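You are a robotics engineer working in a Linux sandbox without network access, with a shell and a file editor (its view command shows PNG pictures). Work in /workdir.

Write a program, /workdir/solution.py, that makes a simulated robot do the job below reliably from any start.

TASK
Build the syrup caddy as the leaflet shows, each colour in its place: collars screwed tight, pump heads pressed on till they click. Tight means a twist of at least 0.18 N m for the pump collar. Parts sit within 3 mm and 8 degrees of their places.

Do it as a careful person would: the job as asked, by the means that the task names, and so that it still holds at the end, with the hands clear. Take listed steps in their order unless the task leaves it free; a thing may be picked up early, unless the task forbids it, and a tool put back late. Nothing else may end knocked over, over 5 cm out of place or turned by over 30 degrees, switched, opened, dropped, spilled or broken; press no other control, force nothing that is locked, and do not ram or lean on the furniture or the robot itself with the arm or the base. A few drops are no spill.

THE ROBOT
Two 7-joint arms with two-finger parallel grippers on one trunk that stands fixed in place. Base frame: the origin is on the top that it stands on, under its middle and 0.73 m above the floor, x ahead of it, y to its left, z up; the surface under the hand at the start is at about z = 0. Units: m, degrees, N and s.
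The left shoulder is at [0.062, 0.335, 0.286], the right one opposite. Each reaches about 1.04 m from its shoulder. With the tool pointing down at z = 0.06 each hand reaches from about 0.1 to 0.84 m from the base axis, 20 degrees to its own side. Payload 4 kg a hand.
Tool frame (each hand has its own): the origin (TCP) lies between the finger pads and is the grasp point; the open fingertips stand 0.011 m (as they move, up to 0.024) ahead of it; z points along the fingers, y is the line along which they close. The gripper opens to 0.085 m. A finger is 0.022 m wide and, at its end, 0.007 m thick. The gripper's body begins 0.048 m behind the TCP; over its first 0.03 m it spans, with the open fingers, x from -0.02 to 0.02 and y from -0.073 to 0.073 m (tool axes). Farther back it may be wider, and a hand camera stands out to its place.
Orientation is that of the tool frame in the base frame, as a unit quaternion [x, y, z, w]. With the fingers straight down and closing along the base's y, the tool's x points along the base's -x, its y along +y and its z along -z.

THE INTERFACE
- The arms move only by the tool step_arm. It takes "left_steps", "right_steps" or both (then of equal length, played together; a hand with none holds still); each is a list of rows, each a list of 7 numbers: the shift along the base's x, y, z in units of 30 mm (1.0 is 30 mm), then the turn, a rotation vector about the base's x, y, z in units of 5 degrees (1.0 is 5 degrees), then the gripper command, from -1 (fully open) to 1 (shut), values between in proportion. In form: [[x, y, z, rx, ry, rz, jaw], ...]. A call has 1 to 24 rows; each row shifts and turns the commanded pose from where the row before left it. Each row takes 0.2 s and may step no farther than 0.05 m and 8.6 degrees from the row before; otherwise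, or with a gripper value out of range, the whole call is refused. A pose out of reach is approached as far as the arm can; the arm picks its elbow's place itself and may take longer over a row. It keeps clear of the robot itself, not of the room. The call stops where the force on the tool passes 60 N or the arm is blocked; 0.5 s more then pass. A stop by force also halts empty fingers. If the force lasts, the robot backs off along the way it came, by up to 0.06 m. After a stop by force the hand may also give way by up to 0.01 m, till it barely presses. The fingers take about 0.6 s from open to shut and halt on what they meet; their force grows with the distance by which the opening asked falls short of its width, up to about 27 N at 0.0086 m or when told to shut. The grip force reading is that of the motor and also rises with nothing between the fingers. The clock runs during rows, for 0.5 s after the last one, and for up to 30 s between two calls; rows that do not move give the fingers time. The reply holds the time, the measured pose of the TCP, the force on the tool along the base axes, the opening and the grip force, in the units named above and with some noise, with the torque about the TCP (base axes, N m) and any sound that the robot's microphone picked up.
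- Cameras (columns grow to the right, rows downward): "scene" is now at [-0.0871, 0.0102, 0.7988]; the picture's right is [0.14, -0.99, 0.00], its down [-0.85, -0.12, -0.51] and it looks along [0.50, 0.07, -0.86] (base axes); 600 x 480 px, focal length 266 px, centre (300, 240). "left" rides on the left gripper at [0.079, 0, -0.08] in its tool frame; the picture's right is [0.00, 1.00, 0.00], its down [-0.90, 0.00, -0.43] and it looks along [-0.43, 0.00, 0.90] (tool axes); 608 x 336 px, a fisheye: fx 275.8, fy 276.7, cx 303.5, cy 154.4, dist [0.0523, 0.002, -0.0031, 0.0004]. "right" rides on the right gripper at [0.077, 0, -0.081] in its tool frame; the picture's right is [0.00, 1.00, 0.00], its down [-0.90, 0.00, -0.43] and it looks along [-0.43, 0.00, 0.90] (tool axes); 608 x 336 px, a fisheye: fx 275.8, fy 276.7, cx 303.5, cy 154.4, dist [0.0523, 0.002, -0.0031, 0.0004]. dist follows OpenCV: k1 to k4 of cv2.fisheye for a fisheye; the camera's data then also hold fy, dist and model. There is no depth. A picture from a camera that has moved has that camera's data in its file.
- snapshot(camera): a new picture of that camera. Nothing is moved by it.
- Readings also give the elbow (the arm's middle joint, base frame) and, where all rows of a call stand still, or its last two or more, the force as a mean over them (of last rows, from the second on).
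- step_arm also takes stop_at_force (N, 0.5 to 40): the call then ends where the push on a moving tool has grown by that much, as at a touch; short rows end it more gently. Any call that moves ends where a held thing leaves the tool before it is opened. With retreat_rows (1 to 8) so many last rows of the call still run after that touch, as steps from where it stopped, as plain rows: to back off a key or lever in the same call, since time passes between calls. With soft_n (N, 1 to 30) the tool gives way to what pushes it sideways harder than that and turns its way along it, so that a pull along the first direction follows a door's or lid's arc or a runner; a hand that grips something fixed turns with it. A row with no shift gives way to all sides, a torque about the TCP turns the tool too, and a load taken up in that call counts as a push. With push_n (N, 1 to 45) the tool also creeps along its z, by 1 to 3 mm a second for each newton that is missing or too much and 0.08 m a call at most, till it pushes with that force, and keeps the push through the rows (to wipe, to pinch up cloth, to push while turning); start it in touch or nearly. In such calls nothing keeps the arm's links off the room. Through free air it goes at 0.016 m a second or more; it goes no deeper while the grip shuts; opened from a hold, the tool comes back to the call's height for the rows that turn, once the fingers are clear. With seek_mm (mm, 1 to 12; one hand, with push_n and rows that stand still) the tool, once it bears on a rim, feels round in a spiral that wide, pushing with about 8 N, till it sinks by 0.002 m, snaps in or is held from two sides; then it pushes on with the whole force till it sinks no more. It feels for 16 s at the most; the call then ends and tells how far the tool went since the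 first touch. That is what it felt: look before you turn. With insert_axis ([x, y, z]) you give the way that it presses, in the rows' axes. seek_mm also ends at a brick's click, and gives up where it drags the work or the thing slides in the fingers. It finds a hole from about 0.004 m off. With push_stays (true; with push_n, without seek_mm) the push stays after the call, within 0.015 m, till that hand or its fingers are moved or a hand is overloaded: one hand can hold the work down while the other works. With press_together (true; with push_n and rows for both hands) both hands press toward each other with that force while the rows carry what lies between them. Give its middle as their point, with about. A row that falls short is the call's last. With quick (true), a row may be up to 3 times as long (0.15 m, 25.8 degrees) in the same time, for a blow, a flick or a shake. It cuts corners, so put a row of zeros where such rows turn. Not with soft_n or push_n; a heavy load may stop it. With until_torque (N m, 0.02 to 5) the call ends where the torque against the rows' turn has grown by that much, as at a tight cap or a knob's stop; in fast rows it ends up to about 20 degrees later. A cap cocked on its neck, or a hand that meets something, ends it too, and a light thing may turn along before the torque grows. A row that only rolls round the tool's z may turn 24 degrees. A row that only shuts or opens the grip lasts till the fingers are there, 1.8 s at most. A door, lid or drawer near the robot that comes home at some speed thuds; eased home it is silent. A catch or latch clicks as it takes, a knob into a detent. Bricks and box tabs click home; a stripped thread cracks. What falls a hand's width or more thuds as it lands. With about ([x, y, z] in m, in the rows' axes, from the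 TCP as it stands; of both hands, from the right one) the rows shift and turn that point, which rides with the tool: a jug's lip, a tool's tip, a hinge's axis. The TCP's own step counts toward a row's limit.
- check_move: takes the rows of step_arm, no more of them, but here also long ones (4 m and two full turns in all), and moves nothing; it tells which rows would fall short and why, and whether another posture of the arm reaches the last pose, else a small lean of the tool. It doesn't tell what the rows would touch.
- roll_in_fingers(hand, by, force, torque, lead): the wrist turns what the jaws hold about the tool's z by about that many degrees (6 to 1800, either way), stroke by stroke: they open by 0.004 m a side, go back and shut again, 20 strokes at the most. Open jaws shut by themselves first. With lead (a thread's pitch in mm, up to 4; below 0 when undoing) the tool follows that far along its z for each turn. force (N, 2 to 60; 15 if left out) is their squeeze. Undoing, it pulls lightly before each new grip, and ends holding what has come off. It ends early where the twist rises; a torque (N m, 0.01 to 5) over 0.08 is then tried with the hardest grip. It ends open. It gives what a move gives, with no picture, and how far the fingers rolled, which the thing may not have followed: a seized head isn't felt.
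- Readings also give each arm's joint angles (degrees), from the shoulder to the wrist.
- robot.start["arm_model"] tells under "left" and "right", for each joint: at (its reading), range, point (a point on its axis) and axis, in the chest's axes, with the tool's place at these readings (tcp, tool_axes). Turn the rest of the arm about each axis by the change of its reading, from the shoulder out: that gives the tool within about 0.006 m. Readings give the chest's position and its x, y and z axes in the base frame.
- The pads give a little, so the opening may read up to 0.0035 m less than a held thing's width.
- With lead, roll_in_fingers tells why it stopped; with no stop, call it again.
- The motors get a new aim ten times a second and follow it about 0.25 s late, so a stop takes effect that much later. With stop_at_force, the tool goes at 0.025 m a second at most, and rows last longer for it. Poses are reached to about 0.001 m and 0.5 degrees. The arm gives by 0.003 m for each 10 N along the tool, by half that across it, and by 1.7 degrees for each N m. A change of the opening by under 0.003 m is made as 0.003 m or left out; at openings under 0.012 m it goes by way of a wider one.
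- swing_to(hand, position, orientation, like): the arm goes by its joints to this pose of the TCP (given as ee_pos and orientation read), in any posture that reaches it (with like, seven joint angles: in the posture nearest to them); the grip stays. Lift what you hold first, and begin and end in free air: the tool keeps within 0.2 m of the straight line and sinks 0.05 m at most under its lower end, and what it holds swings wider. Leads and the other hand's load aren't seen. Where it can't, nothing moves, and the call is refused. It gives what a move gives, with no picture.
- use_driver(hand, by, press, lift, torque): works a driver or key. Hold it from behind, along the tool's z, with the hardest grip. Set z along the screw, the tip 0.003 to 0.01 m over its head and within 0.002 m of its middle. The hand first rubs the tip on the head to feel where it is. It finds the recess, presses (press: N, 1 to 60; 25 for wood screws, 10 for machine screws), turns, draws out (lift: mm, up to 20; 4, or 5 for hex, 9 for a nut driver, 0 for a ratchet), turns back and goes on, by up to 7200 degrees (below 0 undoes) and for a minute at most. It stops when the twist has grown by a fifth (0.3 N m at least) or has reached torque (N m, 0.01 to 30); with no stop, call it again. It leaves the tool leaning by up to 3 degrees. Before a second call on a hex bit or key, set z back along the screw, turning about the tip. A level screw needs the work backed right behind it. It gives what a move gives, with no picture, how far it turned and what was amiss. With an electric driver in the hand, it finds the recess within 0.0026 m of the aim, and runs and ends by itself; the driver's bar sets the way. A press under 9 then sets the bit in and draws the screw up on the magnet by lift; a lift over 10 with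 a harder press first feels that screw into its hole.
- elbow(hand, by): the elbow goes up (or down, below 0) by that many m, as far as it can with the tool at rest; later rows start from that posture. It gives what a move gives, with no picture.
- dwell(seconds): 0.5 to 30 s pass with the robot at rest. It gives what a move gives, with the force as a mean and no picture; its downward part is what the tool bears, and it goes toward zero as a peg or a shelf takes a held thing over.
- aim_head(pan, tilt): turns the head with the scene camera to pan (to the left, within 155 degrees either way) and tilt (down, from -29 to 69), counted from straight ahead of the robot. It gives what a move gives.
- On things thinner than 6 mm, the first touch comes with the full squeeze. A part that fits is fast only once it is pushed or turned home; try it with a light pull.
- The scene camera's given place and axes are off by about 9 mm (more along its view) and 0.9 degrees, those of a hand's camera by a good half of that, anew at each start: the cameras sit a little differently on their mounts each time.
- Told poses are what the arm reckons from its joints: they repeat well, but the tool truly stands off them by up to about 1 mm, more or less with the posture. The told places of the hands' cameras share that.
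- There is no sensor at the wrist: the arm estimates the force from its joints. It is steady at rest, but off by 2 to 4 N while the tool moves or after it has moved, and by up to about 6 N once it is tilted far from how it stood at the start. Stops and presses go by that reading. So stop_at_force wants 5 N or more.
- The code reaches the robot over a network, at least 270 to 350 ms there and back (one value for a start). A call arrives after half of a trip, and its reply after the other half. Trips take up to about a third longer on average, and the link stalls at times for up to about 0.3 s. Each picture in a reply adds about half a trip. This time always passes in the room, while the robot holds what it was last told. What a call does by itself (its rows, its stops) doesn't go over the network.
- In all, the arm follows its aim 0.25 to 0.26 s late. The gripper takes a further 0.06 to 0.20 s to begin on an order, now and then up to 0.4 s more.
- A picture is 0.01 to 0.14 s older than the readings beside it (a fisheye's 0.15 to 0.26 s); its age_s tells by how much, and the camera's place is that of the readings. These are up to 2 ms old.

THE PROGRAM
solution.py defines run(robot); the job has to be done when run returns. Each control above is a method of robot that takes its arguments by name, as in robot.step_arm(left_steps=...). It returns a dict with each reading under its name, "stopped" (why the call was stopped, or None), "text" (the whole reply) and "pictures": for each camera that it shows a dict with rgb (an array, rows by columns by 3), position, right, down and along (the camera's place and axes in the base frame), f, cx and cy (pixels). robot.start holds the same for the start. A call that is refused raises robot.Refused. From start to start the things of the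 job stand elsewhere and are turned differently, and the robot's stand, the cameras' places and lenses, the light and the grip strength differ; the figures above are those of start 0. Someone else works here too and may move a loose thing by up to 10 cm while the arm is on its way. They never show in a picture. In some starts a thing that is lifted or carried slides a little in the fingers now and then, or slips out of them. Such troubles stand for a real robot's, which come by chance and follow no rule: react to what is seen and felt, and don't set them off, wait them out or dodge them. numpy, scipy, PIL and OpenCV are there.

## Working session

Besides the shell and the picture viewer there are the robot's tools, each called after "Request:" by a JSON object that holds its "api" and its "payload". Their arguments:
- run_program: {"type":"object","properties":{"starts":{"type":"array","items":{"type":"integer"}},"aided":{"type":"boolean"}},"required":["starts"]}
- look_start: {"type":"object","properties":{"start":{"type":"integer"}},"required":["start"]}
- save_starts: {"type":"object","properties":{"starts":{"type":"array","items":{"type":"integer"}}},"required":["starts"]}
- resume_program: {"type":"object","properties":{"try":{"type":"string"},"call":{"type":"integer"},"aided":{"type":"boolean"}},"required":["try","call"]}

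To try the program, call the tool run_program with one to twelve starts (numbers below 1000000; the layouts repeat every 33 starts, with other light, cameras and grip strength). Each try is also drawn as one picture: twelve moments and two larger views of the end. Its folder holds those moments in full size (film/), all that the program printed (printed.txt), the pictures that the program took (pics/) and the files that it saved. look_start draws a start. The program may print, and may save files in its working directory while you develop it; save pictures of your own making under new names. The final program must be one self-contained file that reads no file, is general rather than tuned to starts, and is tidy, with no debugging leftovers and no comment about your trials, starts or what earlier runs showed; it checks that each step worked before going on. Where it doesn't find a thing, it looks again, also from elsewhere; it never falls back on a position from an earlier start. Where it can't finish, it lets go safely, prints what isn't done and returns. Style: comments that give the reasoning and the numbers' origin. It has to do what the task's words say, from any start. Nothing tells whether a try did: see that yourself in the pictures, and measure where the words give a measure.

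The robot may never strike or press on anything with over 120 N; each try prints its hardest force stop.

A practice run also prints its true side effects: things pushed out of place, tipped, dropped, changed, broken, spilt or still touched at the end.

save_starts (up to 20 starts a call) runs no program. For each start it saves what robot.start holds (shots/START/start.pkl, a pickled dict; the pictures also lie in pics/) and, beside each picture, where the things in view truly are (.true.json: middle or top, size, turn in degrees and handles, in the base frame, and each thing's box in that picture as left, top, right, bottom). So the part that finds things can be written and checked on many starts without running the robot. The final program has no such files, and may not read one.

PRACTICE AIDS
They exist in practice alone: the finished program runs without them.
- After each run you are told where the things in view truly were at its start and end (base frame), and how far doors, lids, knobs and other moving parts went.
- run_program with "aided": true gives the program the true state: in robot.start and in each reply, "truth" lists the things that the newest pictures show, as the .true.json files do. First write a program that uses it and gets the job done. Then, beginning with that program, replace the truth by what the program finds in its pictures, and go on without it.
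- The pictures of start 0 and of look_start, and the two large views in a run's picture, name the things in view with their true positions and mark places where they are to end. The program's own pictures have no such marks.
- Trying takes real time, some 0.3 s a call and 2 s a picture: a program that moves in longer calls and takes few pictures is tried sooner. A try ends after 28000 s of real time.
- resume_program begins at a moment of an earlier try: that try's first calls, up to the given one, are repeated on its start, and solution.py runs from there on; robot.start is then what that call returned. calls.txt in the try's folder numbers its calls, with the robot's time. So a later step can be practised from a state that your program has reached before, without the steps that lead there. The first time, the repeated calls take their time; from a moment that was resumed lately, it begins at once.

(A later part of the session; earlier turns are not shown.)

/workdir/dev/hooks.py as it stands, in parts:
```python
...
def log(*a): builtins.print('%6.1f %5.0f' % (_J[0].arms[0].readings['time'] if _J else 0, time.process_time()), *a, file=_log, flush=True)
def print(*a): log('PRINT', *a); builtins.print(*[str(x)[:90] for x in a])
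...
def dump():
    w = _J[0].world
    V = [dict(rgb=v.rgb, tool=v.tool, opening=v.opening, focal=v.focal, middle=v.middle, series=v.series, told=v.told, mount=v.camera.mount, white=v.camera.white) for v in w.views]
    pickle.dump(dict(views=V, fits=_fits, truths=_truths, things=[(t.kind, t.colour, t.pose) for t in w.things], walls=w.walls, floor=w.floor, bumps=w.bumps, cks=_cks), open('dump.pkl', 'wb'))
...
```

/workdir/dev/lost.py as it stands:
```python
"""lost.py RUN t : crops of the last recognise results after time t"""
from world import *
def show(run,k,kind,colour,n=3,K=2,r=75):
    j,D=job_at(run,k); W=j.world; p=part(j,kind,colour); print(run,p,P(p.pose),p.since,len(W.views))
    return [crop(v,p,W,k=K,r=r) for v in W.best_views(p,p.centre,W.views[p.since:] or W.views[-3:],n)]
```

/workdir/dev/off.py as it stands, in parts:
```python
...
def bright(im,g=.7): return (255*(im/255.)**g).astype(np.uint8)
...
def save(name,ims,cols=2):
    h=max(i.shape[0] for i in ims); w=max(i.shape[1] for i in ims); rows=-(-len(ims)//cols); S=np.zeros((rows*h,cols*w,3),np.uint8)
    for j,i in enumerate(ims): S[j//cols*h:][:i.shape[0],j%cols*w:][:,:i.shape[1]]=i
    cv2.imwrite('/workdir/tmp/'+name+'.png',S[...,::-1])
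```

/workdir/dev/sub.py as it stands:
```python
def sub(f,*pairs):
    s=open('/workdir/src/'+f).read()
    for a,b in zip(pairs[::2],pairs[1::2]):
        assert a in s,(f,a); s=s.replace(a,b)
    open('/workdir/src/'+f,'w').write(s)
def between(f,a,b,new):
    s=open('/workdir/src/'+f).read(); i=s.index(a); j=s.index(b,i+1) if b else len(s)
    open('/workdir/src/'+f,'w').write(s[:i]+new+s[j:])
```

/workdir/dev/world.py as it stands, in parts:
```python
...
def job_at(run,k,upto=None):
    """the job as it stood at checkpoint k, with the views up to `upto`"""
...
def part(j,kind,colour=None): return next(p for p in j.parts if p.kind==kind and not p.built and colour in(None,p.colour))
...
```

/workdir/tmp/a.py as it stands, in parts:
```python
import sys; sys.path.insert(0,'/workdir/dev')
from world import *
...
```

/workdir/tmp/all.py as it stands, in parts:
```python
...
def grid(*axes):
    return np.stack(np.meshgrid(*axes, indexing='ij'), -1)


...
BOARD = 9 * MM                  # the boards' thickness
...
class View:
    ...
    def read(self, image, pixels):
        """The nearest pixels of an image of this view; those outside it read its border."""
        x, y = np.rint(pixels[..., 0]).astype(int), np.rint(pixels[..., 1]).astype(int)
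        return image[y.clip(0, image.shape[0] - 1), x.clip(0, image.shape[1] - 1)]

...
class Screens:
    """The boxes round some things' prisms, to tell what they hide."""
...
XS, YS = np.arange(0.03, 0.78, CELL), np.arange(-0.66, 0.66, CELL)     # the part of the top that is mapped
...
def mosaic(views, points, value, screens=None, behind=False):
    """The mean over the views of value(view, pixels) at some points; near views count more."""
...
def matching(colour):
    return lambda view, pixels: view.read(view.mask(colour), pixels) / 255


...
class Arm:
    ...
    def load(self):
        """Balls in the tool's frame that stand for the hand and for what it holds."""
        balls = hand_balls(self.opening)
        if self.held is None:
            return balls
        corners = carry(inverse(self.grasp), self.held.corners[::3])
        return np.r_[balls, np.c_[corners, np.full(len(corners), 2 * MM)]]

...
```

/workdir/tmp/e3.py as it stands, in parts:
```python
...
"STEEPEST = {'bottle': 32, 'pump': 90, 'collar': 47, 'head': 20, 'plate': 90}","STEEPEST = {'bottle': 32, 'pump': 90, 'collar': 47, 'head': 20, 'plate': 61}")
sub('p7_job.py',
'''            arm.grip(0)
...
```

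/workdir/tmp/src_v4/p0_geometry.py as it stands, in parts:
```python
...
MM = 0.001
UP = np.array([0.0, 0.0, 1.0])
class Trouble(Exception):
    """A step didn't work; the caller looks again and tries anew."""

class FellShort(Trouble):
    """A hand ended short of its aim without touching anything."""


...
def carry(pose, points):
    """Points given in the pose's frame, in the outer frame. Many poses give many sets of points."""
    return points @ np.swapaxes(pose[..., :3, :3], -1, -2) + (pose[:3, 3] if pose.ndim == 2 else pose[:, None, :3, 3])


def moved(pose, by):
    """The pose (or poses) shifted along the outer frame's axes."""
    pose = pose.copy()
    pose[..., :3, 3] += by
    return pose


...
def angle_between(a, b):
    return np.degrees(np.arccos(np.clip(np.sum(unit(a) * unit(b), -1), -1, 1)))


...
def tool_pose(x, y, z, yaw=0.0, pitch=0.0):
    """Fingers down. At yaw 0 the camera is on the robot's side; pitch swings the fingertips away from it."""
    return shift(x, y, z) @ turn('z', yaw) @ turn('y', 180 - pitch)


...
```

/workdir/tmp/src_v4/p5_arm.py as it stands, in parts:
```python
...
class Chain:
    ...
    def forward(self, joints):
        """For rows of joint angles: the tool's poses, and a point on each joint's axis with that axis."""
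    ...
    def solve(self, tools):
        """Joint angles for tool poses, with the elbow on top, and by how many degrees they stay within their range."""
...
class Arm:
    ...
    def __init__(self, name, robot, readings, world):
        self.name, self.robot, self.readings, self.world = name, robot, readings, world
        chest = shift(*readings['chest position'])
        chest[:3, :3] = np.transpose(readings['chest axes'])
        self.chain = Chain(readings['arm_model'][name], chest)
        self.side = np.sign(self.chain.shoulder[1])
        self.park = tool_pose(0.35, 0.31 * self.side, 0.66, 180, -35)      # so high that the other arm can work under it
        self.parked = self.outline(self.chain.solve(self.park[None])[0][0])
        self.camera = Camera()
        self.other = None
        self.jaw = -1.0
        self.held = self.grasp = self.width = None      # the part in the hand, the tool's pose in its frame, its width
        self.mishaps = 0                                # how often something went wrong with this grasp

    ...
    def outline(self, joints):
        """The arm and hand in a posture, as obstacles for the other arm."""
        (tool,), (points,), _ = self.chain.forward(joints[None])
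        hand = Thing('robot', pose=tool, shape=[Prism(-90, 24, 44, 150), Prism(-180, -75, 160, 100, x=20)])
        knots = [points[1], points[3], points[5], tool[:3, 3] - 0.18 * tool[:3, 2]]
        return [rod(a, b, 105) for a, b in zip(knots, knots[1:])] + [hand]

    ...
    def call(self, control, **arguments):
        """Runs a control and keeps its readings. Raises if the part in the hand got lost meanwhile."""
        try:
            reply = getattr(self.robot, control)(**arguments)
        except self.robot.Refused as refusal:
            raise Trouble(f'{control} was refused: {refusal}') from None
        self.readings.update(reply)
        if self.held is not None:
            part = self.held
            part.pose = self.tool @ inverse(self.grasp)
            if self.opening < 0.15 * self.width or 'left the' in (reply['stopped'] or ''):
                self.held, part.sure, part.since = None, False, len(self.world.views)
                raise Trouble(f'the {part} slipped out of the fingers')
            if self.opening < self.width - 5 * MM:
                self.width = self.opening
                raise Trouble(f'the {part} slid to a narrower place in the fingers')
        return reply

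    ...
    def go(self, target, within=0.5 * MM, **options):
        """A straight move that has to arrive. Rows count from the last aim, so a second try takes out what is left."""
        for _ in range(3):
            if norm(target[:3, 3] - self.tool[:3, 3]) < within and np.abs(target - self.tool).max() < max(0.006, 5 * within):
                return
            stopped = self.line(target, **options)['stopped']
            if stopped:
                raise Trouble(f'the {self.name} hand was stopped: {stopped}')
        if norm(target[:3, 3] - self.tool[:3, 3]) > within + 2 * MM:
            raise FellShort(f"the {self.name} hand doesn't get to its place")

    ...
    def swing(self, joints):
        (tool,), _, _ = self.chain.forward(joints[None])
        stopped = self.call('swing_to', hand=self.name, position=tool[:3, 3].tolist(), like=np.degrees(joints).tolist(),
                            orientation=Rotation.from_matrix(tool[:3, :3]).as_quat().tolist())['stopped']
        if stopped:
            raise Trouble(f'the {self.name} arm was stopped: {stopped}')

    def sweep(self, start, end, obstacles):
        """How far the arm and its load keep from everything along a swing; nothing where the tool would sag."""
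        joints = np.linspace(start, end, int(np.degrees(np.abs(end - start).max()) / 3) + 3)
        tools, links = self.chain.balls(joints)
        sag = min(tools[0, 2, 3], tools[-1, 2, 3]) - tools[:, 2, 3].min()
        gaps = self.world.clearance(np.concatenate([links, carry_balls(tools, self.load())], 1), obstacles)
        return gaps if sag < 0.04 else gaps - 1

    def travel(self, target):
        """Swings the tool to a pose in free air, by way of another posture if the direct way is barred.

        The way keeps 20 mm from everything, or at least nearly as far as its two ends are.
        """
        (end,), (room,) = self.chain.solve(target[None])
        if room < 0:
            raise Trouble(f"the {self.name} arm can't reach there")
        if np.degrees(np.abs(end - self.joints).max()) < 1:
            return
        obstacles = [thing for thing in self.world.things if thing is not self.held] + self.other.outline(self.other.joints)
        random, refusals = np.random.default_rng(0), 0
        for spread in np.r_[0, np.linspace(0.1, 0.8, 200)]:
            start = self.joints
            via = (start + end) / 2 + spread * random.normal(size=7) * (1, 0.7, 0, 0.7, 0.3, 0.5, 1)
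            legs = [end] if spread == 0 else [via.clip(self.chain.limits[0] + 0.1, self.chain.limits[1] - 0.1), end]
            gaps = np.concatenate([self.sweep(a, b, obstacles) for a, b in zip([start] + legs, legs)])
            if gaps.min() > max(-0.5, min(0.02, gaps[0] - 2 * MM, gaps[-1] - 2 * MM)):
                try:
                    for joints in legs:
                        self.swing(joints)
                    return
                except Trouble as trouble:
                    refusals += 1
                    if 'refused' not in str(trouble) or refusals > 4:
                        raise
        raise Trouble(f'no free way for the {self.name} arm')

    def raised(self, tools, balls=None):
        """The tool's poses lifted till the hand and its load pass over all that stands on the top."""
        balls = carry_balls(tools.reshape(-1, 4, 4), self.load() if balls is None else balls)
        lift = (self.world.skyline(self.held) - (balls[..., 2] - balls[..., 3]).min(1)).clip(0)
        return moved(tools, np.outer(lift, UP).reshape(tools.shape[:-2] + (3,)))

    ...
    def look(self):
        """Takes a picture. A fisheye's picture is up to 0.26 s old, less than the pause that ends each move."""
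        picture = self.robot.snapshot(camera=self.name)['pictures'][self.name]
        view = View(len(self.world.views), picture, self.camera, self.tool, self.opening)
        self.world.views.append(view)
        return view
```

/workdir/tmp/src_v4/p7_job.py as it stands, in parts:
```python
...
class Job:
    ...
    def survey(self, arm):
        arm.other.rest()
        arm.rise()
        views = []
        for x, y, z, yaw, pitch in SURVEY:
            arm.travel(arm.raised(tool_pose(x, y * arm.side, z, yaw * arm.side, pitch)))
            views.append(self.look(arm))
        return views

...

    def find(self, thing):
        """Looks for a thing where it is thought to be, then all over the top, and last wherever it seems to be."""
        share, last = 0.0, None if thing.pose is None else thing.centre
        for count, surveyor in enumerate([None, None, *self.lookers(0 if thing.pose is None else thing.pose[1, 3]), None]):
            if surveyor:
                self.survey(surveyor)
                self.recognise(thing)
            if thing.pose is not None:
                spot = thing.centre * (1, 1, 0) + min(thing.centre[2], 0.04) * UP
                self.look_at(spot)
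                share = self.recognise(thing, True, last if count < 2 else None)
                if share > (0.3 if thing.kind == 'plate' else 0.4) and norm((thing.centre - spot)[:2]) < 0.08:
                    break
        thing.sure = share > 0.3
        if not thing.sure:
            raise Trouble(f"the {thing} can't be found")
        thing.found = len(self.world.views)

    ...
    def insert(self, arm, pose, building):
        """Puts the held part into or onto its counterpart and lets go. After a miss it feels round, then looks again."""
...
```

```bash
cd /workdir && sed -i 's/FellShort/Barred/g' src/*.py && cat > tmp/e.py <<'E'
import sys; sys.path.insert(0,'/workdir/dev')
from sub import *
sub('p0_geometry.py','"""A hand ended short of its aim without touching anything."""','"""An arm finds no way to its aim, or ends short of it without touching anything."""')
sub('p5_arm.py','''                self.held, part.sure, part.since = None, False, len(self.world.views)
''','''                self.held, part.sure, part.since = None, False, len(self.world.views)
                part.pose = moved(part.pose, -carry(part.pose, part.corners)[:, 2].min() * UP)      # it has fallen
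''')
between('p5_arm.py','    def travel(self, target):','    def raised(','''    def travel(self, target):
        """Swings the tool to a pose in free air, by way of another posture if the direct way is barred.

        The way keeps 20 mm from everything, 10 mm if there is no other, or at least nearly as far as its two ends are.
        """
        (end,), (room,) = self.chain.solve(target[None])
        if room < 0:
            raise Barred(f"the {self.name} arm can't reach there")
        if np.degrees(np.abs(end - self.joints).max()) < 1:
            return
        obstacles = [thing for thing in self.world.things if thing is not self.held] + self.other.outline(self.other.joints)
        refusals = 0
        for margin, spread in itertools.product((0.02, 0.01), np.r_[0, np.linspace(0.1, 0.8, 200)]):
            legs = [end]
            if spread:
                via = (self.joints + end) / 2 + spread * self.random.normal(size=7) * (1, 0.7, 0, 0.7, 0.3, 0.5, 1)
                legs.insert(0, via.clip(self.chain.limits[0] + 0.1, self.chain.limits[1] - 0.1))
                (tool,), _, _ = self.chain.forward(legs[0][None])
                if (self.raised(tool) - tool)[2, 3] > 5 * MM:       # down there, a lost part may be in the way
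                    continue
            gaps = np.concatenate([self.sweep(a, b, obstacles) for a, b in zip([self.joints] + legs, legs)])
            if gaps.min() > max(-0.5, min(margin, gaps[0] - 2 * MM, gaps[-1] - 2 * MM)):
                try:
                    for joints in legs:
                        self.swing(joints)
                    return
                except Barred:
                    refusals += 1
                    if refusals > 4:
                        raise
        raise Barred(f'no free way for the {self.name} arm')

''')
sub('p5_arm.py',"raise Trouble(f'{control} was refused","raise Barred(f'{control} was refused",
'''        self.other = None
''','''        self.other = None
        self.random = np.random.default_rng(0)
''')
between('p7_job.py','''            for _ in range(3):
                novelty''','    def find(self','''            first = len(world.views)
            for _ in range(6):
                novelty = np.min([angle_between(ray, one) for one in earlier], 0).clip(None, 50) / 40
                best = np.argmax(worth + novelty - 0.1 * np.abs(joints - arm.joints).max(1))
                if worth[best] == -9 or len(world.views) == first + 3:
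                    break
                worth[best] = -9
                earlier.append(ray[best])
                with contextlib.suppress(Barred):
                    arm.travel(tools[best])
                    self.look(arm)
            return

''')
sub('p7_job.py','''            arm.travel(arm.raised(tool_pose(x, y * arm.side, z, yaw * arm.side, pitch)))
            views.append(self.look(arm))
''','''            with contextlib.suppress(Barred):
                arm.travel(arm.raised(tool_pose(x, y * arm.side, z, yaw * arm.side, pitch)))
                views.append(self.look(arm))
''')
E
python3 tmp/e.py; sed -n 1,21p src/p0_geometry.py
```

```text
"""Builds the syrup caddy in the leaflet's order: bottles, pumps, collars, heads, name plates.

The hand cameras survey the top and are calibrated on those same pictures. Each part is found by
fitting its outline to several pictures. One planner moves every part: it tries grasps with both arms
against a model of the room, and sets a part down or hands it over where no single grasp will do.
Lengths are in metres and angles in degrees unless a name or a comment says otherwise.
"""
import functools
import itertools
from dataclasses import dataclass, field

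import cv2
import numpy as np
from scipy import ndimage
from scipy.optimize import least_squares
from scipy.spatial.transform import Rotation

MM = 0.001
UP = np.array([0.0, 0.0, 1.0])
```

```bash
cd /workdir && cat src/p6_plan.py
```

```text
# ---------------------------------------------------------------------------------- choosing grasps

BACK = 0.05     # the hand comes in and leaves along its fingers over this distance
GAP = 0.014     # it opens this much wider than the part

STEEPEST = {'bottle': 32, 'pump': 90, 'collar': 47, 'head': 20, 'plate': 61}  # most lean of the hand that builds it in

# Where the pads can hold each kind: height on its axis (mm), width there (mm), turns about the axis, leans away
# from the axis, how far the fingertips reach past that place (mm), and a cost for being less firm. Where a
# frame follows, its z stands in for the axis: a head that is hemmed in can be had by its spout or by its ends.
# A fallen plate is only 4 mm high, so the fingertips are planned to stop short of it and to feel their way on.
SQUARE, ROUND, ANY_LEAN = range(0, 360, 90), range(0, 360, 15), range(0, 181, 15)
GRIPS = {
    'bottle': [(74, 54, SQUARE, (0, 10, 20, 30, 45), 23, 0.0), (74, 54, SQUARE, (0, 10, 20, 30, 45), 10, 1.0),
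               (56, 54, SQUARE, (40, 50, 60, 75, 90), 14, 0.2), (28, 50, SQUARE, (75, 90, 105, 120, 135, 180), 14, 0.4),
               (97, 27.5, ROUND, (0, 10, 20, 30), 5, 1.5)],
    'pump': [(114, 12, ROUND, (0, 15, 30), 10, 0.0), (116, 12, ROUND, (45, 60, 75), 5, 0.2), (82, 20, ROUND, (90, 110, 130), 6, 0.4)],
    'collar': [(12, 36, ROUND, (0, 15, 30), 8, 0.0), (11, 36, ROUND, (0, 20, 35, 45, 60, 90, 120, 140, 160, 180), 2, 0.6)],
    'head': [(17, 28, ROUND, (0, 15, 30), 11, 0.0), (17, 28, ROUND, (0, 20, 35, 50, 70, 90, 110, 130), 4, 0.8),
             (6, 21.5, ROUND, (180, 160), 4, 0.3), (0, 21.5, ROUND, (90, 105, 120, 140), 6, 0.5),
             (0, 5.5, (0, 180), ANY_LEAN, 2, 2.0, shift(0.028, 0, 0.017) @ turn('x', 90)),
             (17, 7, (0, 180), ANY_LEAN, 3, 3.0, shift(0.028)),
             (0, 23, (0, 180), ANY_LEAN, 4, 2.0, shift(z=0.0115) @ turn('x', 90))],
    'plate': [(26, 46, (90, 270), (0, 20, 25, 30, 35, 42, 50, 60), 8, 0.0), (28, 4, (0, 180), (0, 30), 10, 0.5),
              (10, 46, (90, 270), (90,), -1, 1.2), (18, 46, (90, 270), (90,), -1, 1.0),
              (18, 46, (90, 270), (70, 110), -5, 2.0), (18, 46, (90, 270), (50, 130), -9, 2.5),
              (10, 46, (90, 270), (140, 160, 180), 8, 1.0),
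              *[(0, 36, (90, 270), leans, bite, cost, shift(z=0.018) @ turn('y', 90))
                for leans, bite, cost in (((90,), -1, 1.5), ((70, 110), -5, 2.5), ((50, 130), -9, 3.0), ((0, 25, 155, 180), 0, 2.0))]],
}


@dataclass(eq=False)
class Grasp:
    pose: np.ndarray    # of the tool, in the part's frame
    width: float
    cost: float = 0.0
    style: tuple = ()   # grasps of one style are alike but for the part's symmetry
    feel: float = 0.0   # how far the fingertips go on from there, unless they touch


def pinches(part):
    """More rows like those of GRIPS: wherever a line along one of the part's axes leaves it squarely at both ends."""
    points, normals = skin_of(part.kind)
    for frame in (turn('z', 90), shift(), turn('x', 90)):
        way, middles = frame[:3, 1], []
        for point in points - 2 * MM * unit(normals):
            line = point + np.outer(np.arange(-70, 70, 0.25) * MM, way)
            ends = line[part.distance(line) < 0.1 * MM][[0, -1]]
            middle, width = ends.mean(0), round(norm(ends[1] - ends[0]) / MM)
            square = part.distance(ends + np.outer((-3 * MM, 3 * MM), way)).min() > 2.8 * MM
            if square and width < 60 and all(norm(middle - other) > part.reach / 4 for other in middles):
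                middles.append(middle)
                for bite, cost in ((6, 3), (2, 4)):
                    yield 0, width, (0, 180), ANY_LEAN, bite, cost + norm(middle - part.middle) / 0.02, shift(*middle) @ frame


@functools.cache
def grasps_of(kind, anyhow=False):
    """All grasps in which nothing but the pads touches the part; with `anyhow`, also those that only serve to fish it out."""
    part, grasps = Thing(kind, pose=shift()), []
    for row, (height, width, turns, leans, bite, cost, *frame) in enumerate(GRIPS[kind] + list(pinches(part) if anyhow else ())):
        shut, opened = hand_balls(width * MM), hand_balls(width * MM + GAP)
        fingertip = shut[:PAD_BALLS, 2].max() + 3 * MM
        for yaw, lean in itertools.product(turns, sorted({way * lean % 360 for lean in leans for way in (1, -1)})):
            pose = (frame[0] if frame else shift()) @ tool_pose(0, 0, height * MM, yaw, lean) @ shift(z=bite * MM - fingertip)
            gaps = [part.distance(carry(pose, balls[:, :3])) - balls[:, 3] for balls in (shut, opened)]
            if gaps[0][:PAD_BALLS].min() > -MM and gaps[0][PAD_BALLS:].min() > 0 and gaps[1].min() > 3 * MM:
                # A spout that points aside hides behind a finger, and from 45 degrees on the finger brushes it.
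                aside = np.sin(np.radians(yaw)) ** 2 * (kind == 'head')
                awkward = 0.6 * aside + 1.5 * (aside > 0.4 and height > 13)
                style = row, lean, yaw % (360 // SYMMETRY[kind])
                grasps.append(Grasp(pose, width * MM, cost + awkward, style, (6 - bite) * MM * (bite < 0)))
    return grasps


def spins(pose, count):
    return np.array([pose @ turn('z', 360 * k / count) for k in range(count)])


def ball_gap(a, b):
    return (norm(a[:, None, :3] - b[None, :, :3]) - a[:, None, 3] - b[None, :, 3]).min()


class Planner:
    """Rates the ways to take a part and to get rid of it again. Costs are about 1 for each thing that is awkward."""

    def __init__(self, world, arms):
        self.world, self.arms = world, arms
        self.failed = []    # tool poses at which something went wrong
        self.bold = False   # whether to plan without a reserve, as nothing was found with it

    def rate(self, arm, part, tools, widths, measured=False):
        """The cost of coming to each tool pose with the part between the fingers; infinite where it can't be done.

        Plans keep 3 mm and 6 degrees in reserve, most of which may be used up once the part has been measured.
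        """
        least, least_room = (0.5 * MM, 2) if measured or self.bold or arm.held is part else (3 * MM, 6)
        joints, room = arm.chain.solve(tools)
        tilt = 180 - tilt_of(tools)
        costs = np.full(len(tools), np.inf)
        obstacles = [thing for thing in self.world.things if thing is not part] + arm.other.parked
        for width in set(widths):
            rows = np.flatnonzero((widths == width) & (room > least_room) & (tilt < 80))
            gaps = np.full(len(tools), 0.05)
            shut, opened = hand_balls(width), hand_balls(width + GAP)
            below = (part.corners[:, 2].max() if part.kind in ('bottle', 'pump') else 0.03)
            stops = [(0, 0, shut), (0, 0, opened), (0.4, 0, opened), (1, 0, opened), (1, 0.4, opened), (1, 1, opened),
                     (0, 0.15, shut), (0, 0.4, shut), (0, 1, shut)]
            for back, up, balls in stops:
                if not len(rows):
                    break
                poses = tools[rows] @ shift(z=-back * BACK)
                lift = (self.world.skyline(part) + (0.02 if back else below - 0.01) - poses[:, 2, 3]).clip(0)
                poses = moved(poses, np.outer(up * lift, UP))
                there, spare = arm.chain.solve(poses)
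                room[rows] = np.where(np.abs(there - joints[rows]).max(1) < 1.4, np.minimum(room[rows], spare), -90)
                everything = np.concatenate([carry_balls(poses, balls), arm.chain.balls(there)[1]], 1)
                gaps[rows] = np.minimum(gaps[rows], self.world.clearance(everything, obstacles))
                rows = rows[(gaps[rows] > least) & (room[rows] > least_room)]
            costs[rows] = ((tilt / 35) ** 2 + 1.5 * ramp(gaps, 9 * MM, 3 * MM) ** 2 + 0.3 * ramp(gaps, 0.03, 0.0)
                           + ramp(room, 25, 5) ** 2 + 0.1 * np.abs(joints - arm.joints).max(1))[rows]
        for pose in self.failed:
            costs += 1.5 * (norm(tools[:, :3, 3] - pose[:3, 3]) < 0.02) * (np.abs(tools - pose).max((1, 2)) < 0.4)
        return costs

    def picks(self, arm, part, pose, anyhow=False):
        """For each style, the best grasp of the part at that pose, with its cost."""
        grasps, best = grasps_of(part.kind, anyhow), {}
        costs = self.rate(arm, part, pose @ np.array([grasp.pose for grasp in grasps]), np.array([grasp.width for grasp in grasps]))
        for cost, grasp in sorted(zip(costs, grasps), key=lambda rated: rated[0]):
            if np.isfinite(cost):
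                best.setdefault(grasp.style, (cost + grasp.cost, grasp))
        return list(best.values())

    def places(self, arm, part, grasps, poses):
        """For each grasp, the cost of the best of these poses for the part, and that pose."""
        tools = poses[None] @ np.array([grasp.pose for grasp in grasps]).reshape(-1, 1, 4, 4)
        widths = np.repeat([grasp.width for grasp in grasps], len(poses))
        costs = self.rate(arm, part, tools.reshape(-1, 4, 4), widths).reshape(len(grasps), len(poses))
        return [(row.min(), poses[row.argmin()]) for row in costs]

    def direct(self, arm, part, grasps):
        """For each grasp, the cost of building the part in with it and the pose that the part then takes."""
        goals = spins(self.world.caddy.pose @ part.seat, SYMMETRY[part.kind])
        steepest = STEEPEST[part.kind] + 5 * (arm.held is part)
        return [(cost if 180 - tilt_of(grasp.pose) <= steepest else np.inf, pose)
                for grasp, (cost, pose) in zip(grasps, self.places(arm, part, grasps, goals))]

    def onward(self, part, pose):
        """The least cost of taking the part from a pose straight to its place."""
        costs = [np.inf]
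        for arm in self.arms:
            picks = self.picks(arm, part, pose)
            if picks:
                ends = self.direct(arm, part, [grasp for _, grasp in picks])
                costs += [first + second for (first, _), (second, _) in zip(picks, ends)]
        return min(costs)

    def stages(self, part):
        """Where the part can wait upright for a new grasp: in an empty holder, or on a free spot in the middle."""
        if part.kind in HOLDERS:
            return [spins(foot, SYMMETRY[part.kind]) for foot in self.world.empty_holders(part)]
        return [spins(shift(*spot), 12) for spot in self.free_spots(part)]

    def free_spots(self, part):
        """A few level spots on the top that are far from everything else."""
        spots = grid(np.arange(0.15, 0.5, 0.02), np.arange(-0.3, 0.31, 0.02), [0.0]).reshape(-1, 3)
        floor = self.world.floor_at(spots[:, None] + Prism(0, 0, 100).corners)
        space = np.min([thing.distance(spots + 0.02 * UP) for thing in self.world.things if thing is not part], 0)
        worth = np.where((np.ptp(floor, axis=1) == 0) & (space > 0.05), space.clip(None, 0.08) * 3 - norm(spots - (0.25, 0, 0)), -9)
        chosen = []
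        while len(chosen) < 4 and worth.max() > -9:
            best = worth.argmax()
            chosen.append(spots[best] + floor[best, 0] * UP)
            worth[norm(spots - spots[best]) < 0.07] = -9
        return chosen

    def to_be_rid(self, arm):
        """A tool pose for leaving the held part on a free spot in any way: the one from which it falls least."""
        part, load = arm.held, arm.load()
        turned = np.array([tool_pose(0, 0, 0, yaw, pitch) for yaw in range(0, 360, 30) for pitch in range(-60, 61, 15)])
        balls, corners = carry_balls(turned, load), carry(turned @ inverse(arm.grasp), part.corners)
        heights = 4 * MM - (balls[..., 2] - balls[..., 3]).min(1)
        falls = heights + corners[..., 2].mean(1)
        tools = np.concatenate([moved(turned, spot + np.outer(heights, UP)) for spot in self.free_spots(part)] or [turned])
        costs = self.rate(arm, part, tools, np.full(len(tools), arm.width)) + np.resize(falls, len(tools)) / (5 * MM)
        if costs.min() == np.inf:
            raise Trouble(f'there is no place to leave the {part}')
        return tools[costs.argmin()]

    def staged(self, arm, part, grasps, known):
        """For each grasp, the cost of getting the part to its place by way of a stage, and its pose on that stage."""
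        best = [(np.inf, None)] * len(grasps)
        for number, poses in enumerate(self.stages(part)):
            ends = self.places(arm, part, grasps, poses)
            if min(cost for cost, _ in ends) < np.inf:
                if number not in known:
                    known[number] = self.onward(part, poses[0])
                best = [min(old, (cost + known[number] + 1.5 + 0.2 * number, pose), key=lambda end: end[0]) for old, (cost, pose) in zip(best, ends)]
        return best

    def cleared(self, arm, part, grasps):
        """For each grasp, the cost of laying the part down in the open, where more grasps reach it, and its pose there."""
        poses = []
        for spot, (up, _) in itertools.product(self.free_spots(part)[:2], RESTS[part.kind]):
            rest = resting(up) @ shift(*-part.middle)
            rest = moved(rest, -carry(rest, part.corners)[:, 2].min() * UP)
            poses += [shift(*spot) @ turn('z', yaw) @ rest for yaw in range(0, 360, 30) if norm((spot - part.centre)[:2]) > 0.03]
        return [(cost + 15, pose) for cost, pose in self.places(arm, part, grasps, np.array(poses))] if poses else []

    def handed(self, arm, part, grasps):
        """For each grasp, the cost of passing the part to the other hand, and the grasp that it can take it with."""
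        takes = [grasp for grasp in grasps_of(part.kind) if 180 - tilt_of(grasp.pose) <= STEEPEST[part.kind]]
        styles = {grasp.style: grasp for grasp in takes}
        ends = dict(zip(styles, (cost for cost, _ in self.direct(arm.other, part, list(styles.values())))))
        takes.sort(key=lambda take: take.cost + min(ends[take.style], 4))

        def sweep(grasp):
            """The fingers as they shut, and as they come in open."""
            shut, opened = (hand_balls(width)[:FINGER_BALLS] for width in (grasp.width, grasp.width + GAP))
            poses = np.array([grasp.pose @ shift(z=-back) for back in (0, 0.01, 0.025)])
            return carry_balls(grasp.pose[None], shut)[0], carry_balls(poses, opened).reshape(-1, 4)

        found = []
        for give in grasps:
            holding, leaving = sweep(give)
            best = (np.inf, None)
            for take in takes:
                cost = 4 + take.cost + min(ends[take.style], 4)
                if cost >= best[0]:
                    break
                if angle_between(give.pose[:3, 2], take.pose[:3, 2]) > 85:
                    taking, coming = sweep(take)
                    gap = min(ball_gap(holding, np.r_[taking, coming]), ball_gap(taking, leaving))
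                    if gap > MM:
                        best = min(best, (cost + ramp(gap, 4 * MM, MM), take), key=lambda end: end[0])
            found.append(best)
        return found

    def best(self, part, choices, afresh=False):
        """From (arm, cost so far, grasp) choices, the cheapest (arm, grasp, way on, its target); plain ways come first."""
        known, plans = {}, []
        ways = (('build', self.direct, 3.5), ('stage', functools.partial(self.staged, known=known), 10),
                ('pass', self.handed, 20), ('clear', self.cleared, 0))
        for way, ends_of, good_enough in ways[1:2] if afresh else ways:
            for arm in self.arms:
                own = sorted(((cost, grasp) for who, cost, grasp in choices if who is arm), key=lambda rated: rated[0])
                own = own if way == 'build' else own[:16]
                if own:
                    ends = ends_of(arm, part, [grasp for _, grasp in own])
                    plans += [(first + second, arm, grasp, way, target) for (first, grasp), (second, target) in zip(own, ends)]
            plan = min(plans, key=lambda plan: plan[0], default=(np.inf,))
            if plan[0] < good_enough:
                break
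        if not np.isfinite(plan[0]):
            raise NoWay(f'no way was found to get the {part} to its place')
        return plan[1:]

    def to_pick(self, part):
        """The arm and the grasp to take the part with. The last resort is any grasp that gets it out of where it is."""
        try:
            return self.best(part, [(arm, *rated) for arm in self.arms for rated in self.picks(arm, part, part.pose)])[:2]
        except NoWay:
            choices = [(arm, *rated) for arm in self.arms if self.bold for rated in self.picks(arm, part, part.pose, True)]
            if not choices:
                raise
            return min(choices, key=lambda choice: choice[1])[::2]

    def to_go_on(self, arm, afresh=False):
        """The way on with the held part and its target; `afresh` asks for a stage, to get a new grasp."""
        return self.best(arm.held, [(arm, 0.0, Grasp(arm.grasp, arm.width))], afresh)[2:]

    def meeting(self, giver, take):
        """A pose for the part in the air at which both arms are at ease and far from each other."""
        poses = np.tile(shift(*MIDDLE), (3000, 1, 1))
        poses[:, :3, :3] = Rotation.random(len(poses), random_state=0).as_matrix()
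        ease, postures = 0, []
        for arm, grasp in ((giver, giver.grasp), (giver.other, take.pose)):
            (joints, room), (_, spare) = (arm.chain.solve(poses @ grasp @ shift(z=-back)) for back in (0, 1.5 * BACK))
            ease = ease + np.where(np.minimum(room, spare) > 8, np.minimum(room, spare).clip(None, 30) / 30 - arm.side * (poses @ grasp)[:, 1, 2], -99)
            postures.append(joints)
        for k in np.argsort(-ease)[:20]:
            balls = [arm.chain.balls(joints[k:k + 1])[1] for arm, joints in zip((giver, giver.other), postures)]
            if ease[k] > -50 and ball_gap(balls[0][0], balls[1][0]) > 0.05 and self.world.clearance(np.concatenate(balls, 1), self.world.things)[0] > 0.03:
                return poses[k]
        raise Trouble('the hands have no place to meet')
```

```bash
cd /workdir && sed -i 's/^import functools/import contextlib\nimport functools/' src/p0_geometry.py && grep -n "PRINT\|DROP\| CK " runs/018_start68/log.txt | tail -22 | cut -c1-140 | head -12; cat > tmp/a.py <<'E'
import sys; sys.path.insert(0,'/workdir/dev')
from lost import *
D=load('018_start68'); k=len(D['cks'])-2
save('a',show('018_start68',k,'plate','ginger',3,K=3,r=65),3)
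E
OMP_NUM_THREADS=1 python3 tmp/a.py; grep "recognise (ginger plate" runs/018_start68/log.txt | tail -4 | cut -c1-200
```

```text
764:1384.0   139 CK 16 call 448
828:1493.1   144 CK 17 call 490
848:1528.7   148 DROP mango plate swing [470.0 -271.5 196.9|t5.9 y143.3]
853:1531.6   148 PRINT Trying again: the mango plate slipped out of the fingers.
854:1531.6   148 CK 18 call 505
939:1726.6   159 CK 19 call 577
943:1726.6   159 PRINT Trying again: no way was found to get the ginger plate to its place.
944:1726.6   159 CK 20 call 577
957:1750.5   167 PRINT Trying again: no way was found to get the ginger plate to its place.
958:1750.5   167 CK 21 call 586
968:1777.3   174 PRINT Trying again: no way was found to get the ginger plate to its place.
969:1777.3   174 CK 22 call 592
018_start68 ginger plate [426.0 -186.0 2.6|t67.9 y178.8] 93 169
1821.0   186 = recognise (ginger plate True [ 0.4253 -0.2027  0.0094]) -> 0.7027 [426.0 -186.0 2.6|t67.8 y178.8] ERR[ 0.3 -0.7  0.4] true t68 y-1.0
1848.1   193 = recognise (ginger plate True [ 0.4253 -0.2027  0.0094]) -> 0.7031 [426.0 -186.0 2.6|t67.9 y178.8] ERR[ 0.3 -0.7  0.4] true t68 y-1.0
1872.7   202 = recognise (ginger plate True [ 0.4253 -0.2027  0.0094]) -> 0.7016 [425.9 -186.0 2.7|t67.9 y178.8] ERR[ 0.2 -0.7  0.4] true t68 y-1.0
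1898.6   211 = recognise (ginger plate True [ 0.4252 -0.2027  0.0094]) -> 0.7011 [425.9 -186.0 2.6|t67.9 y178.8] ERR[ 0.2 -0.7  0.4] true t68 y-1.0
```

View /workdir/tmp/a.png

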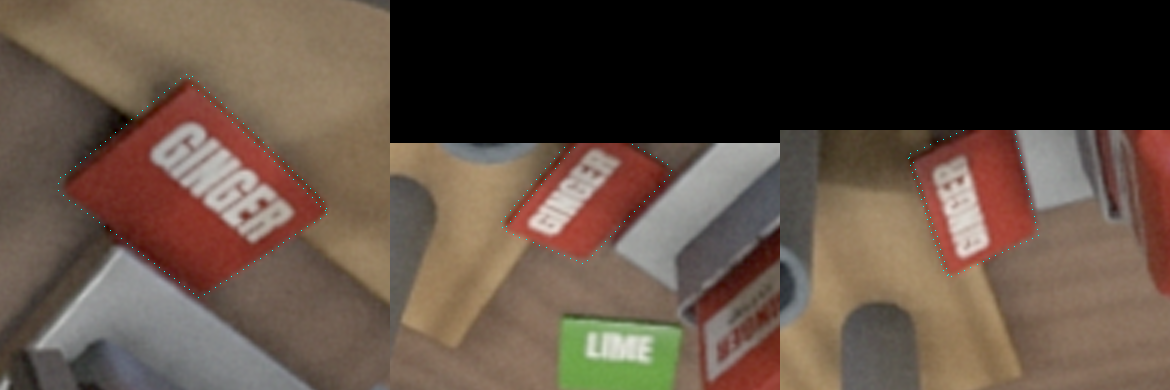

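```bash
cd /workdir && cat dev/tilts.py; ls runs/018_start77; cat > tmp/a.py <<'E'
import pickle,glob,numpy as np
out=[]
for d in sorted(glob.glob('/workdir/runs/01[678]_start*')):
    if 'The caddy is built' not in open(d+'/log.txt').read(): continue
    D=pickle.load(open(d+'/dump.pkl','rb')); last={}
    for T in D['truths'][-3:]:
        for x in T or []: last[x['name']]=x
    c=[x for n,x in last.items() if 'caddy' in n][0]
    h=[round((x['yaw']-c['yaw']+180)%360-180) for n,x in last.items() if 'pump head' in n]
    p=[(x['tilt']) for n,x in last.items() if 'name plate' in n]
    print(d[-12:],h,p,end=' | ')
E
python3 tmp/a.py
```

```text
import sys,pickle,glob
for r in sorted(glob.glob('/workdir/runs/%s*'%sys.argv[1])):
    D=pickle.load(open(r+'/dump.pkl','rb')); T={}
    for t in D['truths'][-3:]:
        for x in t or []:
            if 'plate' in x['name']: T[x['name'][:6]]=x['tilt']
    print(r[14:],T)
calls.txt
dump.pkl
film
film.png
log.txt
pics
printed.txt
solution.py
/016_start20 [0] [0, 0, 0] | /016_start21 [-1] [0, 0, 0] | /016_start23 [-1] [0, 0, 0] | /016_start25 [1] [0, 0, 0] | /016_start26 [0] [0, 0, 0] | /016_start27 [2] [0, 0, 0] | /016_start28 [0] [0, 0, 0] | /016_start29 [0] [0, 0, 0] | /016_start31 [1] [0, 0, 0] | /016_start32 [-1] [0, 0, 0] | /016_start42 [2] [0, 0, 0] | 017_start106 [-1] [0, 0, 0] | 017_start112 [-1] [0, 0, 5] | /017_start34 [0] [0, 0, 0] | /017_start55 [-1] [0, 0, 0] | /017_start67 [0] [0, 0, 0] | /017_start69 [0] [0, 0, 0] | /017_start73 [0] [0, 0, 0] | /017_start88 [1] [0, 0, 0] | 018_start108 [1] [4, 0, 0] | /018_start41 [1] [0, 0, 0] | /018_start71 [0] [0, 0, 0] | /018_start76 [1] [0, 0, 0] | /018_start77 [0] [0, 0, 0] | /018_start82 [0] [4, 0, 0] | /018_start83 [1] [0, 0, 0] | /018_start84 [1] [0, 0, 4] | 
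```

```bash
cd /workdir && cat > tmp/a.py <<'E'
import pickle,glob,numpy as np
out=[]
for d in sorted(glob.glob('/workdir/runs/01[678]_start*')):
    if 'The caddy is built' not in open(d+'/log.txt').read(): continue
    D=pickle.load(open(d+'/dump.pkl','rb'))
    T=max(D['truths'][-3:],key=lambda T:sum('pump head' in x['name'] for x in T or []))
    c=[x for x in T if 'caddy' in x['name']][0]
    h=[round((x['yaw']-c['yaw']+180)%360-180) for x in T if 'pump head' in x['name']]
    print(d[-11:].replace('_start',':'),h,end=' | ')
E
python3 tmp/a.py; echo; grep -n "head" runs/018_start77/log.txt | grep "check\|measure_held\|aim_spout\|PRINT\|DROP\|confirm (" | cut -c1-190 | head -24
```

```text
016:20 [2, 1, 0] | 016:21 [-1, 0, -1] | 016:23 [0, 1, -1] | 016:25 [0, 1, 1] | 016:26 [-1, 0, 0] | 016:27 [0, 0, 2] | 016:28 [0, -2, 0] | 016:29 [2, -1, 0] | 016:31 [1, -2, 1] | 016:32 [0, 0, -1] | 016:42 [0, -1, 2] | 17:106 [-2, -1, -1] | 17:112 [2, 4, -1] | 017:34 [0, -1, 0] | 017:55 [1, -1, -1] | 017:67 [-1, 1, 0] | 017:69 [0, -1, 0] | 017:73 [0, -1, 0] | 017:88 [-1, 1, 1] | 18:108 [-2, 0, 1] | 018:41 [-2, 0, 1] | 018:71 [0, 0, 0] | 018:76 [-1, 0, 1] | 018:77 [-2, -5, 0] | 018:82 [-2, 1, 0] | 018:83 [1, -2, 1] | 018:84 [-1, -1, 1] | 
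735:1427.2   156 = confirm (ginger head v112) -> True [347.9 -222.9 8.4|t0.1 y-179.9] ERR[-1.1  0.  -1.1] true t0 y-89.0
770:1472.8   157 = check (ginger head v115) -> None [335.4 -48.1 150.7|t0.2 y177.6] ERR[-2.6  1.5 -3.8] true t0 y-92.0
782:1484.0   157 = check (ginger head v116) -> None [337.6 -49.6 150.0|t0.3 y177.8] ERR[-1.5  0.8 -0.5] true t0 y-92.0
791:1498.5   162 = confirm (lime head v118) -> True [428.1 -44.4 1.7|t0.1 y113.7] ERR[-0.1 -0.6  1.2] true t0 y-156.0
796:1509.8   162 DROP lime head lift [428.2 -43.7 60.7|t0.2 y113.9]
800:1512.8   162 PRINT Trying again: the lime head slipped out of the fingers.
817:1547.7   166 = confirm (lime head v123) -> True [425.9 -36.0 0.7|t0.1 y113.1] ERR[-0.2 -1.1  0.3] true t0 y-157.0
851:1592.1   167 = check (lime head v126) -> None [341.2 124.9 151.2|t0.6 y176.1] ERR[-1.9 -2.3 -3.4] true t0 y-94.0
863:1603.0   168 = check (lime head v127) -> None [343.7 125.5 150.6|t0.9 y176.0] ERR[-0.5 -1.6 -0.1] true t0 y-94.0
873:1623.0   172 = confirm (mango head v129) -> True [189.0 -120.3 1.0|t0.3 y79.8] ERR[-0.7  0.4  0.6] true t0 y171.0
881:1642.9   176 = confirm (mango head v131) -> True [188.8 -120.6 1.2|t0.3 y81.1] ERR[-1.2  0.1  0.7] true t0 y171.0
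903:1664.8   177 DROP mango head down [339.1 37.3 183.7|t0.4 y177.3]
909:1667.7   177 PRINT Trying again: the mango head slipped out of the fingers.
932:1718.6   186 = confirm (mango head v141) -> True [188.8 2.7 11.2|t76.7 y-161.7] ERR[-1.3  0.1  0.5] true t76 y-114.0
991:1817.2   190 = check (mango head v147) -> None [337.0 36.2 151.0|t0.1 y174.7] ERR[-3.  -2.6 -4.5] true t0 y-97.0
1004:1829.8   190 = check (mango head v148) -> None [340.7 37.2 150.4|t0.1 y174.2] ERR[-0.2 -1.5 -0.1] true t0 y-97.0
```

```bash
cd /workdir && grep -n -B7 "PRINT Trying again: the fingers didn't close" runs/018_start41/log.txt | grep -v " fit \|build_in" | cut -c1-200; grep -h "refused" runs/018_start{83,77}/log.txt | grep "PRINT" | cut -c1-330; grep -h "PRINT Trying" runs/016_*/log.txt | cut -c20-110 | sort | uniq -c
```

```text
953-1781.3   185    592 step_arm r {'right_steps': 1} [285.1 -267.0 84.2|t154.9 y-0.9] F [-2.3, -0.3, 1.6] w 0.0604 q [10, 31, 0, 122, -5, 52, -7] 
954-1782.4   185    593 step_arm r {'right_steps': 1} [285.0 -267.0 84.1|t155.0 y-0.5] F [-1.5, 2.5, 1.7] w 0.0604 q [9, 31, -1, 122, -5, 52, -6] 
955-1785.9   185    594 step_arm r {'right_steps': 13, 'stop_at_force': 9} [264.4 -266.4 39.4|t154.6 y-0.6] F [0.4, 1.4, 2.9] w 0.0604 q [9, 37, -1, 126, -6, 42, -6] 
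956-1787.8   185    595 step_arm r {'right_steps': 1} [264.7 -266.2 39.8|t154.9 y-0.8] F [0.2, 0.3, 3.6] w 0.0532 q [10, 37, -1, 126, -6, 41, -6] 
957-1789.5   185    596 step_arm r {'right_steps': 1} [264.6 -266.4 38.4|t154.9 y-0.9] F [0.1, -1.3, 2.2] w 0.0604 q [10, 37, -1, 127, -6, 41, -6] 
958-1791.3   185    597 step_arm r {'right_steps': 4} [284.7 -266.8 85.4|t154.9 y-0.5] F [-1.8, -0.6, -0.2] w 0.0604 q [9, 31, -1, 122, -5, 52, -6] 
960:1791.3   185 PRINT Trying again: the fingers didn't close on the ginger plate as they should.
--
1031-1914.7   193    647 step_arm r {'right_steps': 13, 'stop_at_force': 9} [350.9 -268.2 39.4|t155.6 y-0.6] F [0.6, 0.4, 2.0] w 0.0596 q [8, 42, -1, 111, -4, 52, -6] 
1032-1915.8   193    648 step_arm r {'right_steps': 1, 'stop_at_force': 9} [350.5 -267.4 39.6|t155.3 y-1.3] F [1.2, -0.2, 1.9] w 0.0596 q [8, 42, -1, 111, -4, 52, -6] 
1033-1917.0   193    649 step_arm r {'right_steps': 1, 'stop_at_force': 9} [349.3 -267.2 39.3|t155.3 y-0.4] F [1.4, 1.4, 0.4] w 0.0596 q [7, 42, -1, 111, -4, 52, -5] 
1034-1918.9   193    650 step_arm r {'right_steps': 1} [350.1 -267.6 39.5|t155.4 y-0.4] F [1.0, 1.0, 1.9] w 0.0532 q [7, 42, -1, 111, -4, 52, -5] 
1035-1920.2   193    651 step_arm r {'right_steps': 1} [350.0 -267.6 39.4|t155.4 y-0.5] F [0.6, 0.9, 1.0] w 0.0608 q [7, 42, -1, 111, -4, 52, -5] 
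1036-1921.9   193    652 step_arm r {'right_steps': 4} [369.6 -267.5 85.0|t155.5 y-0.5] F [1.4, -0.2, 0.0] w 0.0604 q [7, 38, -1, 106, -4, 61, -6] 
1038:1921.9   193 PRINT Trying again: the fingers didn't close on the lime plate as they should.
1372.9   135 PRINT Trying again: swing_to was refused: it found no way there; nothing moved.
1386.8   136 PRINT Trying again: swing_to was refused: it found no way there; nothing moved.
 751.1   118 PRINT Trying again: swing_to was refused: it found no way there; nothing moved.
1052.0   138 PRINT Trying again: swing_to was refused: it found no way there; nothing moved.
      2 Trying again: no way was found to get the ginger plate to its place.
      4 Trying again: no way was found to get the lime plate to its place.
      2 Trying again: swing_to was refused: it found no way there; nothing moved.
      2 Trying again: the caddy isn't where it was.
      5 Trying again: the fingers didn't close on the ginger plate as they should.
      1 Trying again: the ginger plate doesn't go in.
      2 Trying again: the ginger plate slipped out of the fingers.
      1 Trying again: the lime bottle isn't in its socket.
      1 Trying again: the lime plate doesn't go in.
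      1 Trying again: the lime plate slipped out of the fingers.
      2 Trying again: the mango head slipped out of the fingers.
      1 Trying again: the right hand was stopped: stopped in row 2 (right hand): the force on the t
      1 Trying again: the white pump doesn't seem to sit right.
```

```bash
cd /workdir && sed -n '944,952p;961,972p' runs/018_start41/log.txt | cut -c1-200; grep -c "didn't close" runs/016_*/log.txt | grep -v ":0"; grep "recognise (.* plate) " runs/018_start41/log.txt | head -3 | cut -c1-170
```

```text
1764.0   182 = check (mango head v159) -> None [337.2 59.9 151.5|t1.0 y-177.1] ERR[0.  0.2 0.8] true t0 y-88.0
1764.0   182 CK 19 call 586
1764.0   182 > build_in (ginger plate)
1764.0   185 = to_pick (ginger plate) -> (right G(0, 25, 90)) 
1769.5   185    587 step_arm r {'right_steps': 1} [335.0 58.3 248.6|t179.5 y32.4] F [0.0, -0.6, -2.0] w 0.0604 q [54, 26, -2, 84, 1, 70, -23] 
1772.5   185    588 swing_to r {} [287.9 -269.3 221.5|t155.0 y-1.5] F [0.7, 0.4, 1.3] w 0.0604 q [9, 15, 0, 112, -4, 78, -8] 
1779.4   185    590 step_arm r {'right_steps': 23, 'stop_at_force': 12} [288.1 -269.6 83.3|t155.0 y-2.0] F [0.1, 0.5, 3.4] w 0.0604 q [8, 32, 0, 122, -6, 52, -6] 
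1779.4   185     fit ginger plate v161 [261.2 -267.5 0.5|t0.1 y88.9] -> [258.1 -266.6 0.5|t0.1 y89.4] share 0.48
1779.4   185 = confirm (ginger plate v161) -> True [258.1 -266.6 0.5|t0.1 y89.4] ERR[-3.8 -0.6 -8.5] true t0 y-90.0
1791.3   185 CK 20 call 597
1791.3   185 > build_in (ginger plate)
1791.3   185 > find (ginger plate)
1791.3   185 > look_at ([ 0.2582 -0.2666  0.0185])
1793.0   186    598 step_arm r {'right_steps': 4} [285.1 -267.3 221.2|t155.2 y-0.5] F [0.7, 0.3, -0.5] w 0.0604 q [9, 15, -1, 112, -4, 77, -8] 
1798.2   186    599 swing_to r {} [220.1 -234.3 221.4|t165.2 y139.9] F [1.6, 0.0, 1.0] w 0.0604 q [54, -11, -2, 136, 17, 58, 76] 
1805.2   186    601 swing_to r {} [236.9 -385.1 221.3|t150.2 y-99.8] F [0.0, 0.0, -0.8] w 0.0604 q [-49, 3, 6, 130, -22, 70, -33] 
1811.1   186    603 swing_to r {} [318.4 -162.6 221.5|t150.0 y60.3] F [2.4, 2.0, 1.0] w 0.0604 q [41, 27, -2, 97, 10, 86, 15] 
1811.1   186 = recognise (ginger plate True [ 0.2582 -0.2666  0.0185]) -> 0.6315 [261.5 -267.2 7.7|t0.1 y88.0] ERR[-0.5 -1.2 -1.3] true t0 y-90.0
1811.1   189 = to_pick (ginger plate) -> (right G(0, 25, 90)) 
1815.8   189    605 step_arm r {'right_steps': 1} [318.4 -162.7 221.6|t150.0 y60.3] F [2.3, 2.0, 0.9] w 0.0604 q [41, 27, -2, 97, 9, 86, 15] 
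1818.4   189    606 swing_to r {} [288.6 -268.5 221.9|t155.0 y-2.0] F [1.2, 2.1, 0.8] w 0.0604 q [8, 16, 0, 112, -4, 78, -9] 
runs/016_start22/log.txt:10
  96.7    32 = recognise (lime plate) -> 0.6076 [348.7 -271.4 0.5|t0.1 y89.4] ERR[-0.3 -2.4 -8.5] true t0 y-90.0
  96.7    33 = recognise (mango plate) -> 0.5903 [434.9 -270.2 8.3|t0.5 y90.0] ERR[-0.3 -1.2 -0.7] true t0 y-90.0
  96.7    35 = recognise (ginger plate) -> 0.5773 [261.2 -268.9 0.4|t0.0 y88.2] ERR[-1.8 -0.9 -8.6] true t0 y-90.0
```

```bash
cd /workdir && cat > tmp/a.py <<'E'
import sys; sys.path.insert(0,'/workdir/dev')
from world import *
ims=[]
for run in ['018_start41']:
    j,D=job_at(run,0,18); W=j.world; scr=Screens([W.leaflet]); pts=grid(XS,YS,[BOARD])[:,:,0]
    rgb=np.stack([mosaic(W.views,pts,lambda v,p:v.read(v.rgb[...,c],p),scr) for c in range(3)],-1).astype(np.uint8)
    b=mosaic(W.views,pts,matching('board'),scr)
    ims+=[cv2.resize(x,None,fx=3,fy=3,interpolation=0) for x in (bright(rgb),np.stack([b*255,(b>.5)*120,W.floor/BOARD*255],-1).astype(np.uint8))]
save('a',ims,1)
E
OMP_NUM_THREADS=1 python3 tmp/a.py; for f in runs/01[678]_*/log.txt; do head -45 $f | grep "= recognise" | awk -v f=$f '{if (match($0,/ERR\[[^]]*\]/)) {s=substr($0,RSTART+4,RLENGTH-5); n=split(s,a," "); if (a[3]>5||a[3]<-5) print f,$5,$6,$8,s}}'; done
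```

```text
runs/016_start26/log.txt (lime bottle) 0.5451 -0.4 -3.   5.9
runs/016_start27/log.txt (mango bottle) 0.5725 -0.4 -0.1  5.8
runs/016_start27/log.txt (ginger bottle) 0.5751 -1.7 -0.3  7.5
runs/016_start42/log.txt (mango plate) 0.462 -200.6 -118.2  -15.4
runs/018_start41/log.txt (white pump) 0.55 -1.  -0.7 -8.5
runs/018_start41/log.txt (white pump) 0.5449 -0.6 -1.2 -8.8
runs/018_start41/log.txt (lime plate) 0.6076 -0.3 -2.4 -8.5
runs/018_start41/log.txt (ginger plate) 0.5773 -1.8 -0.9 -8.6
```

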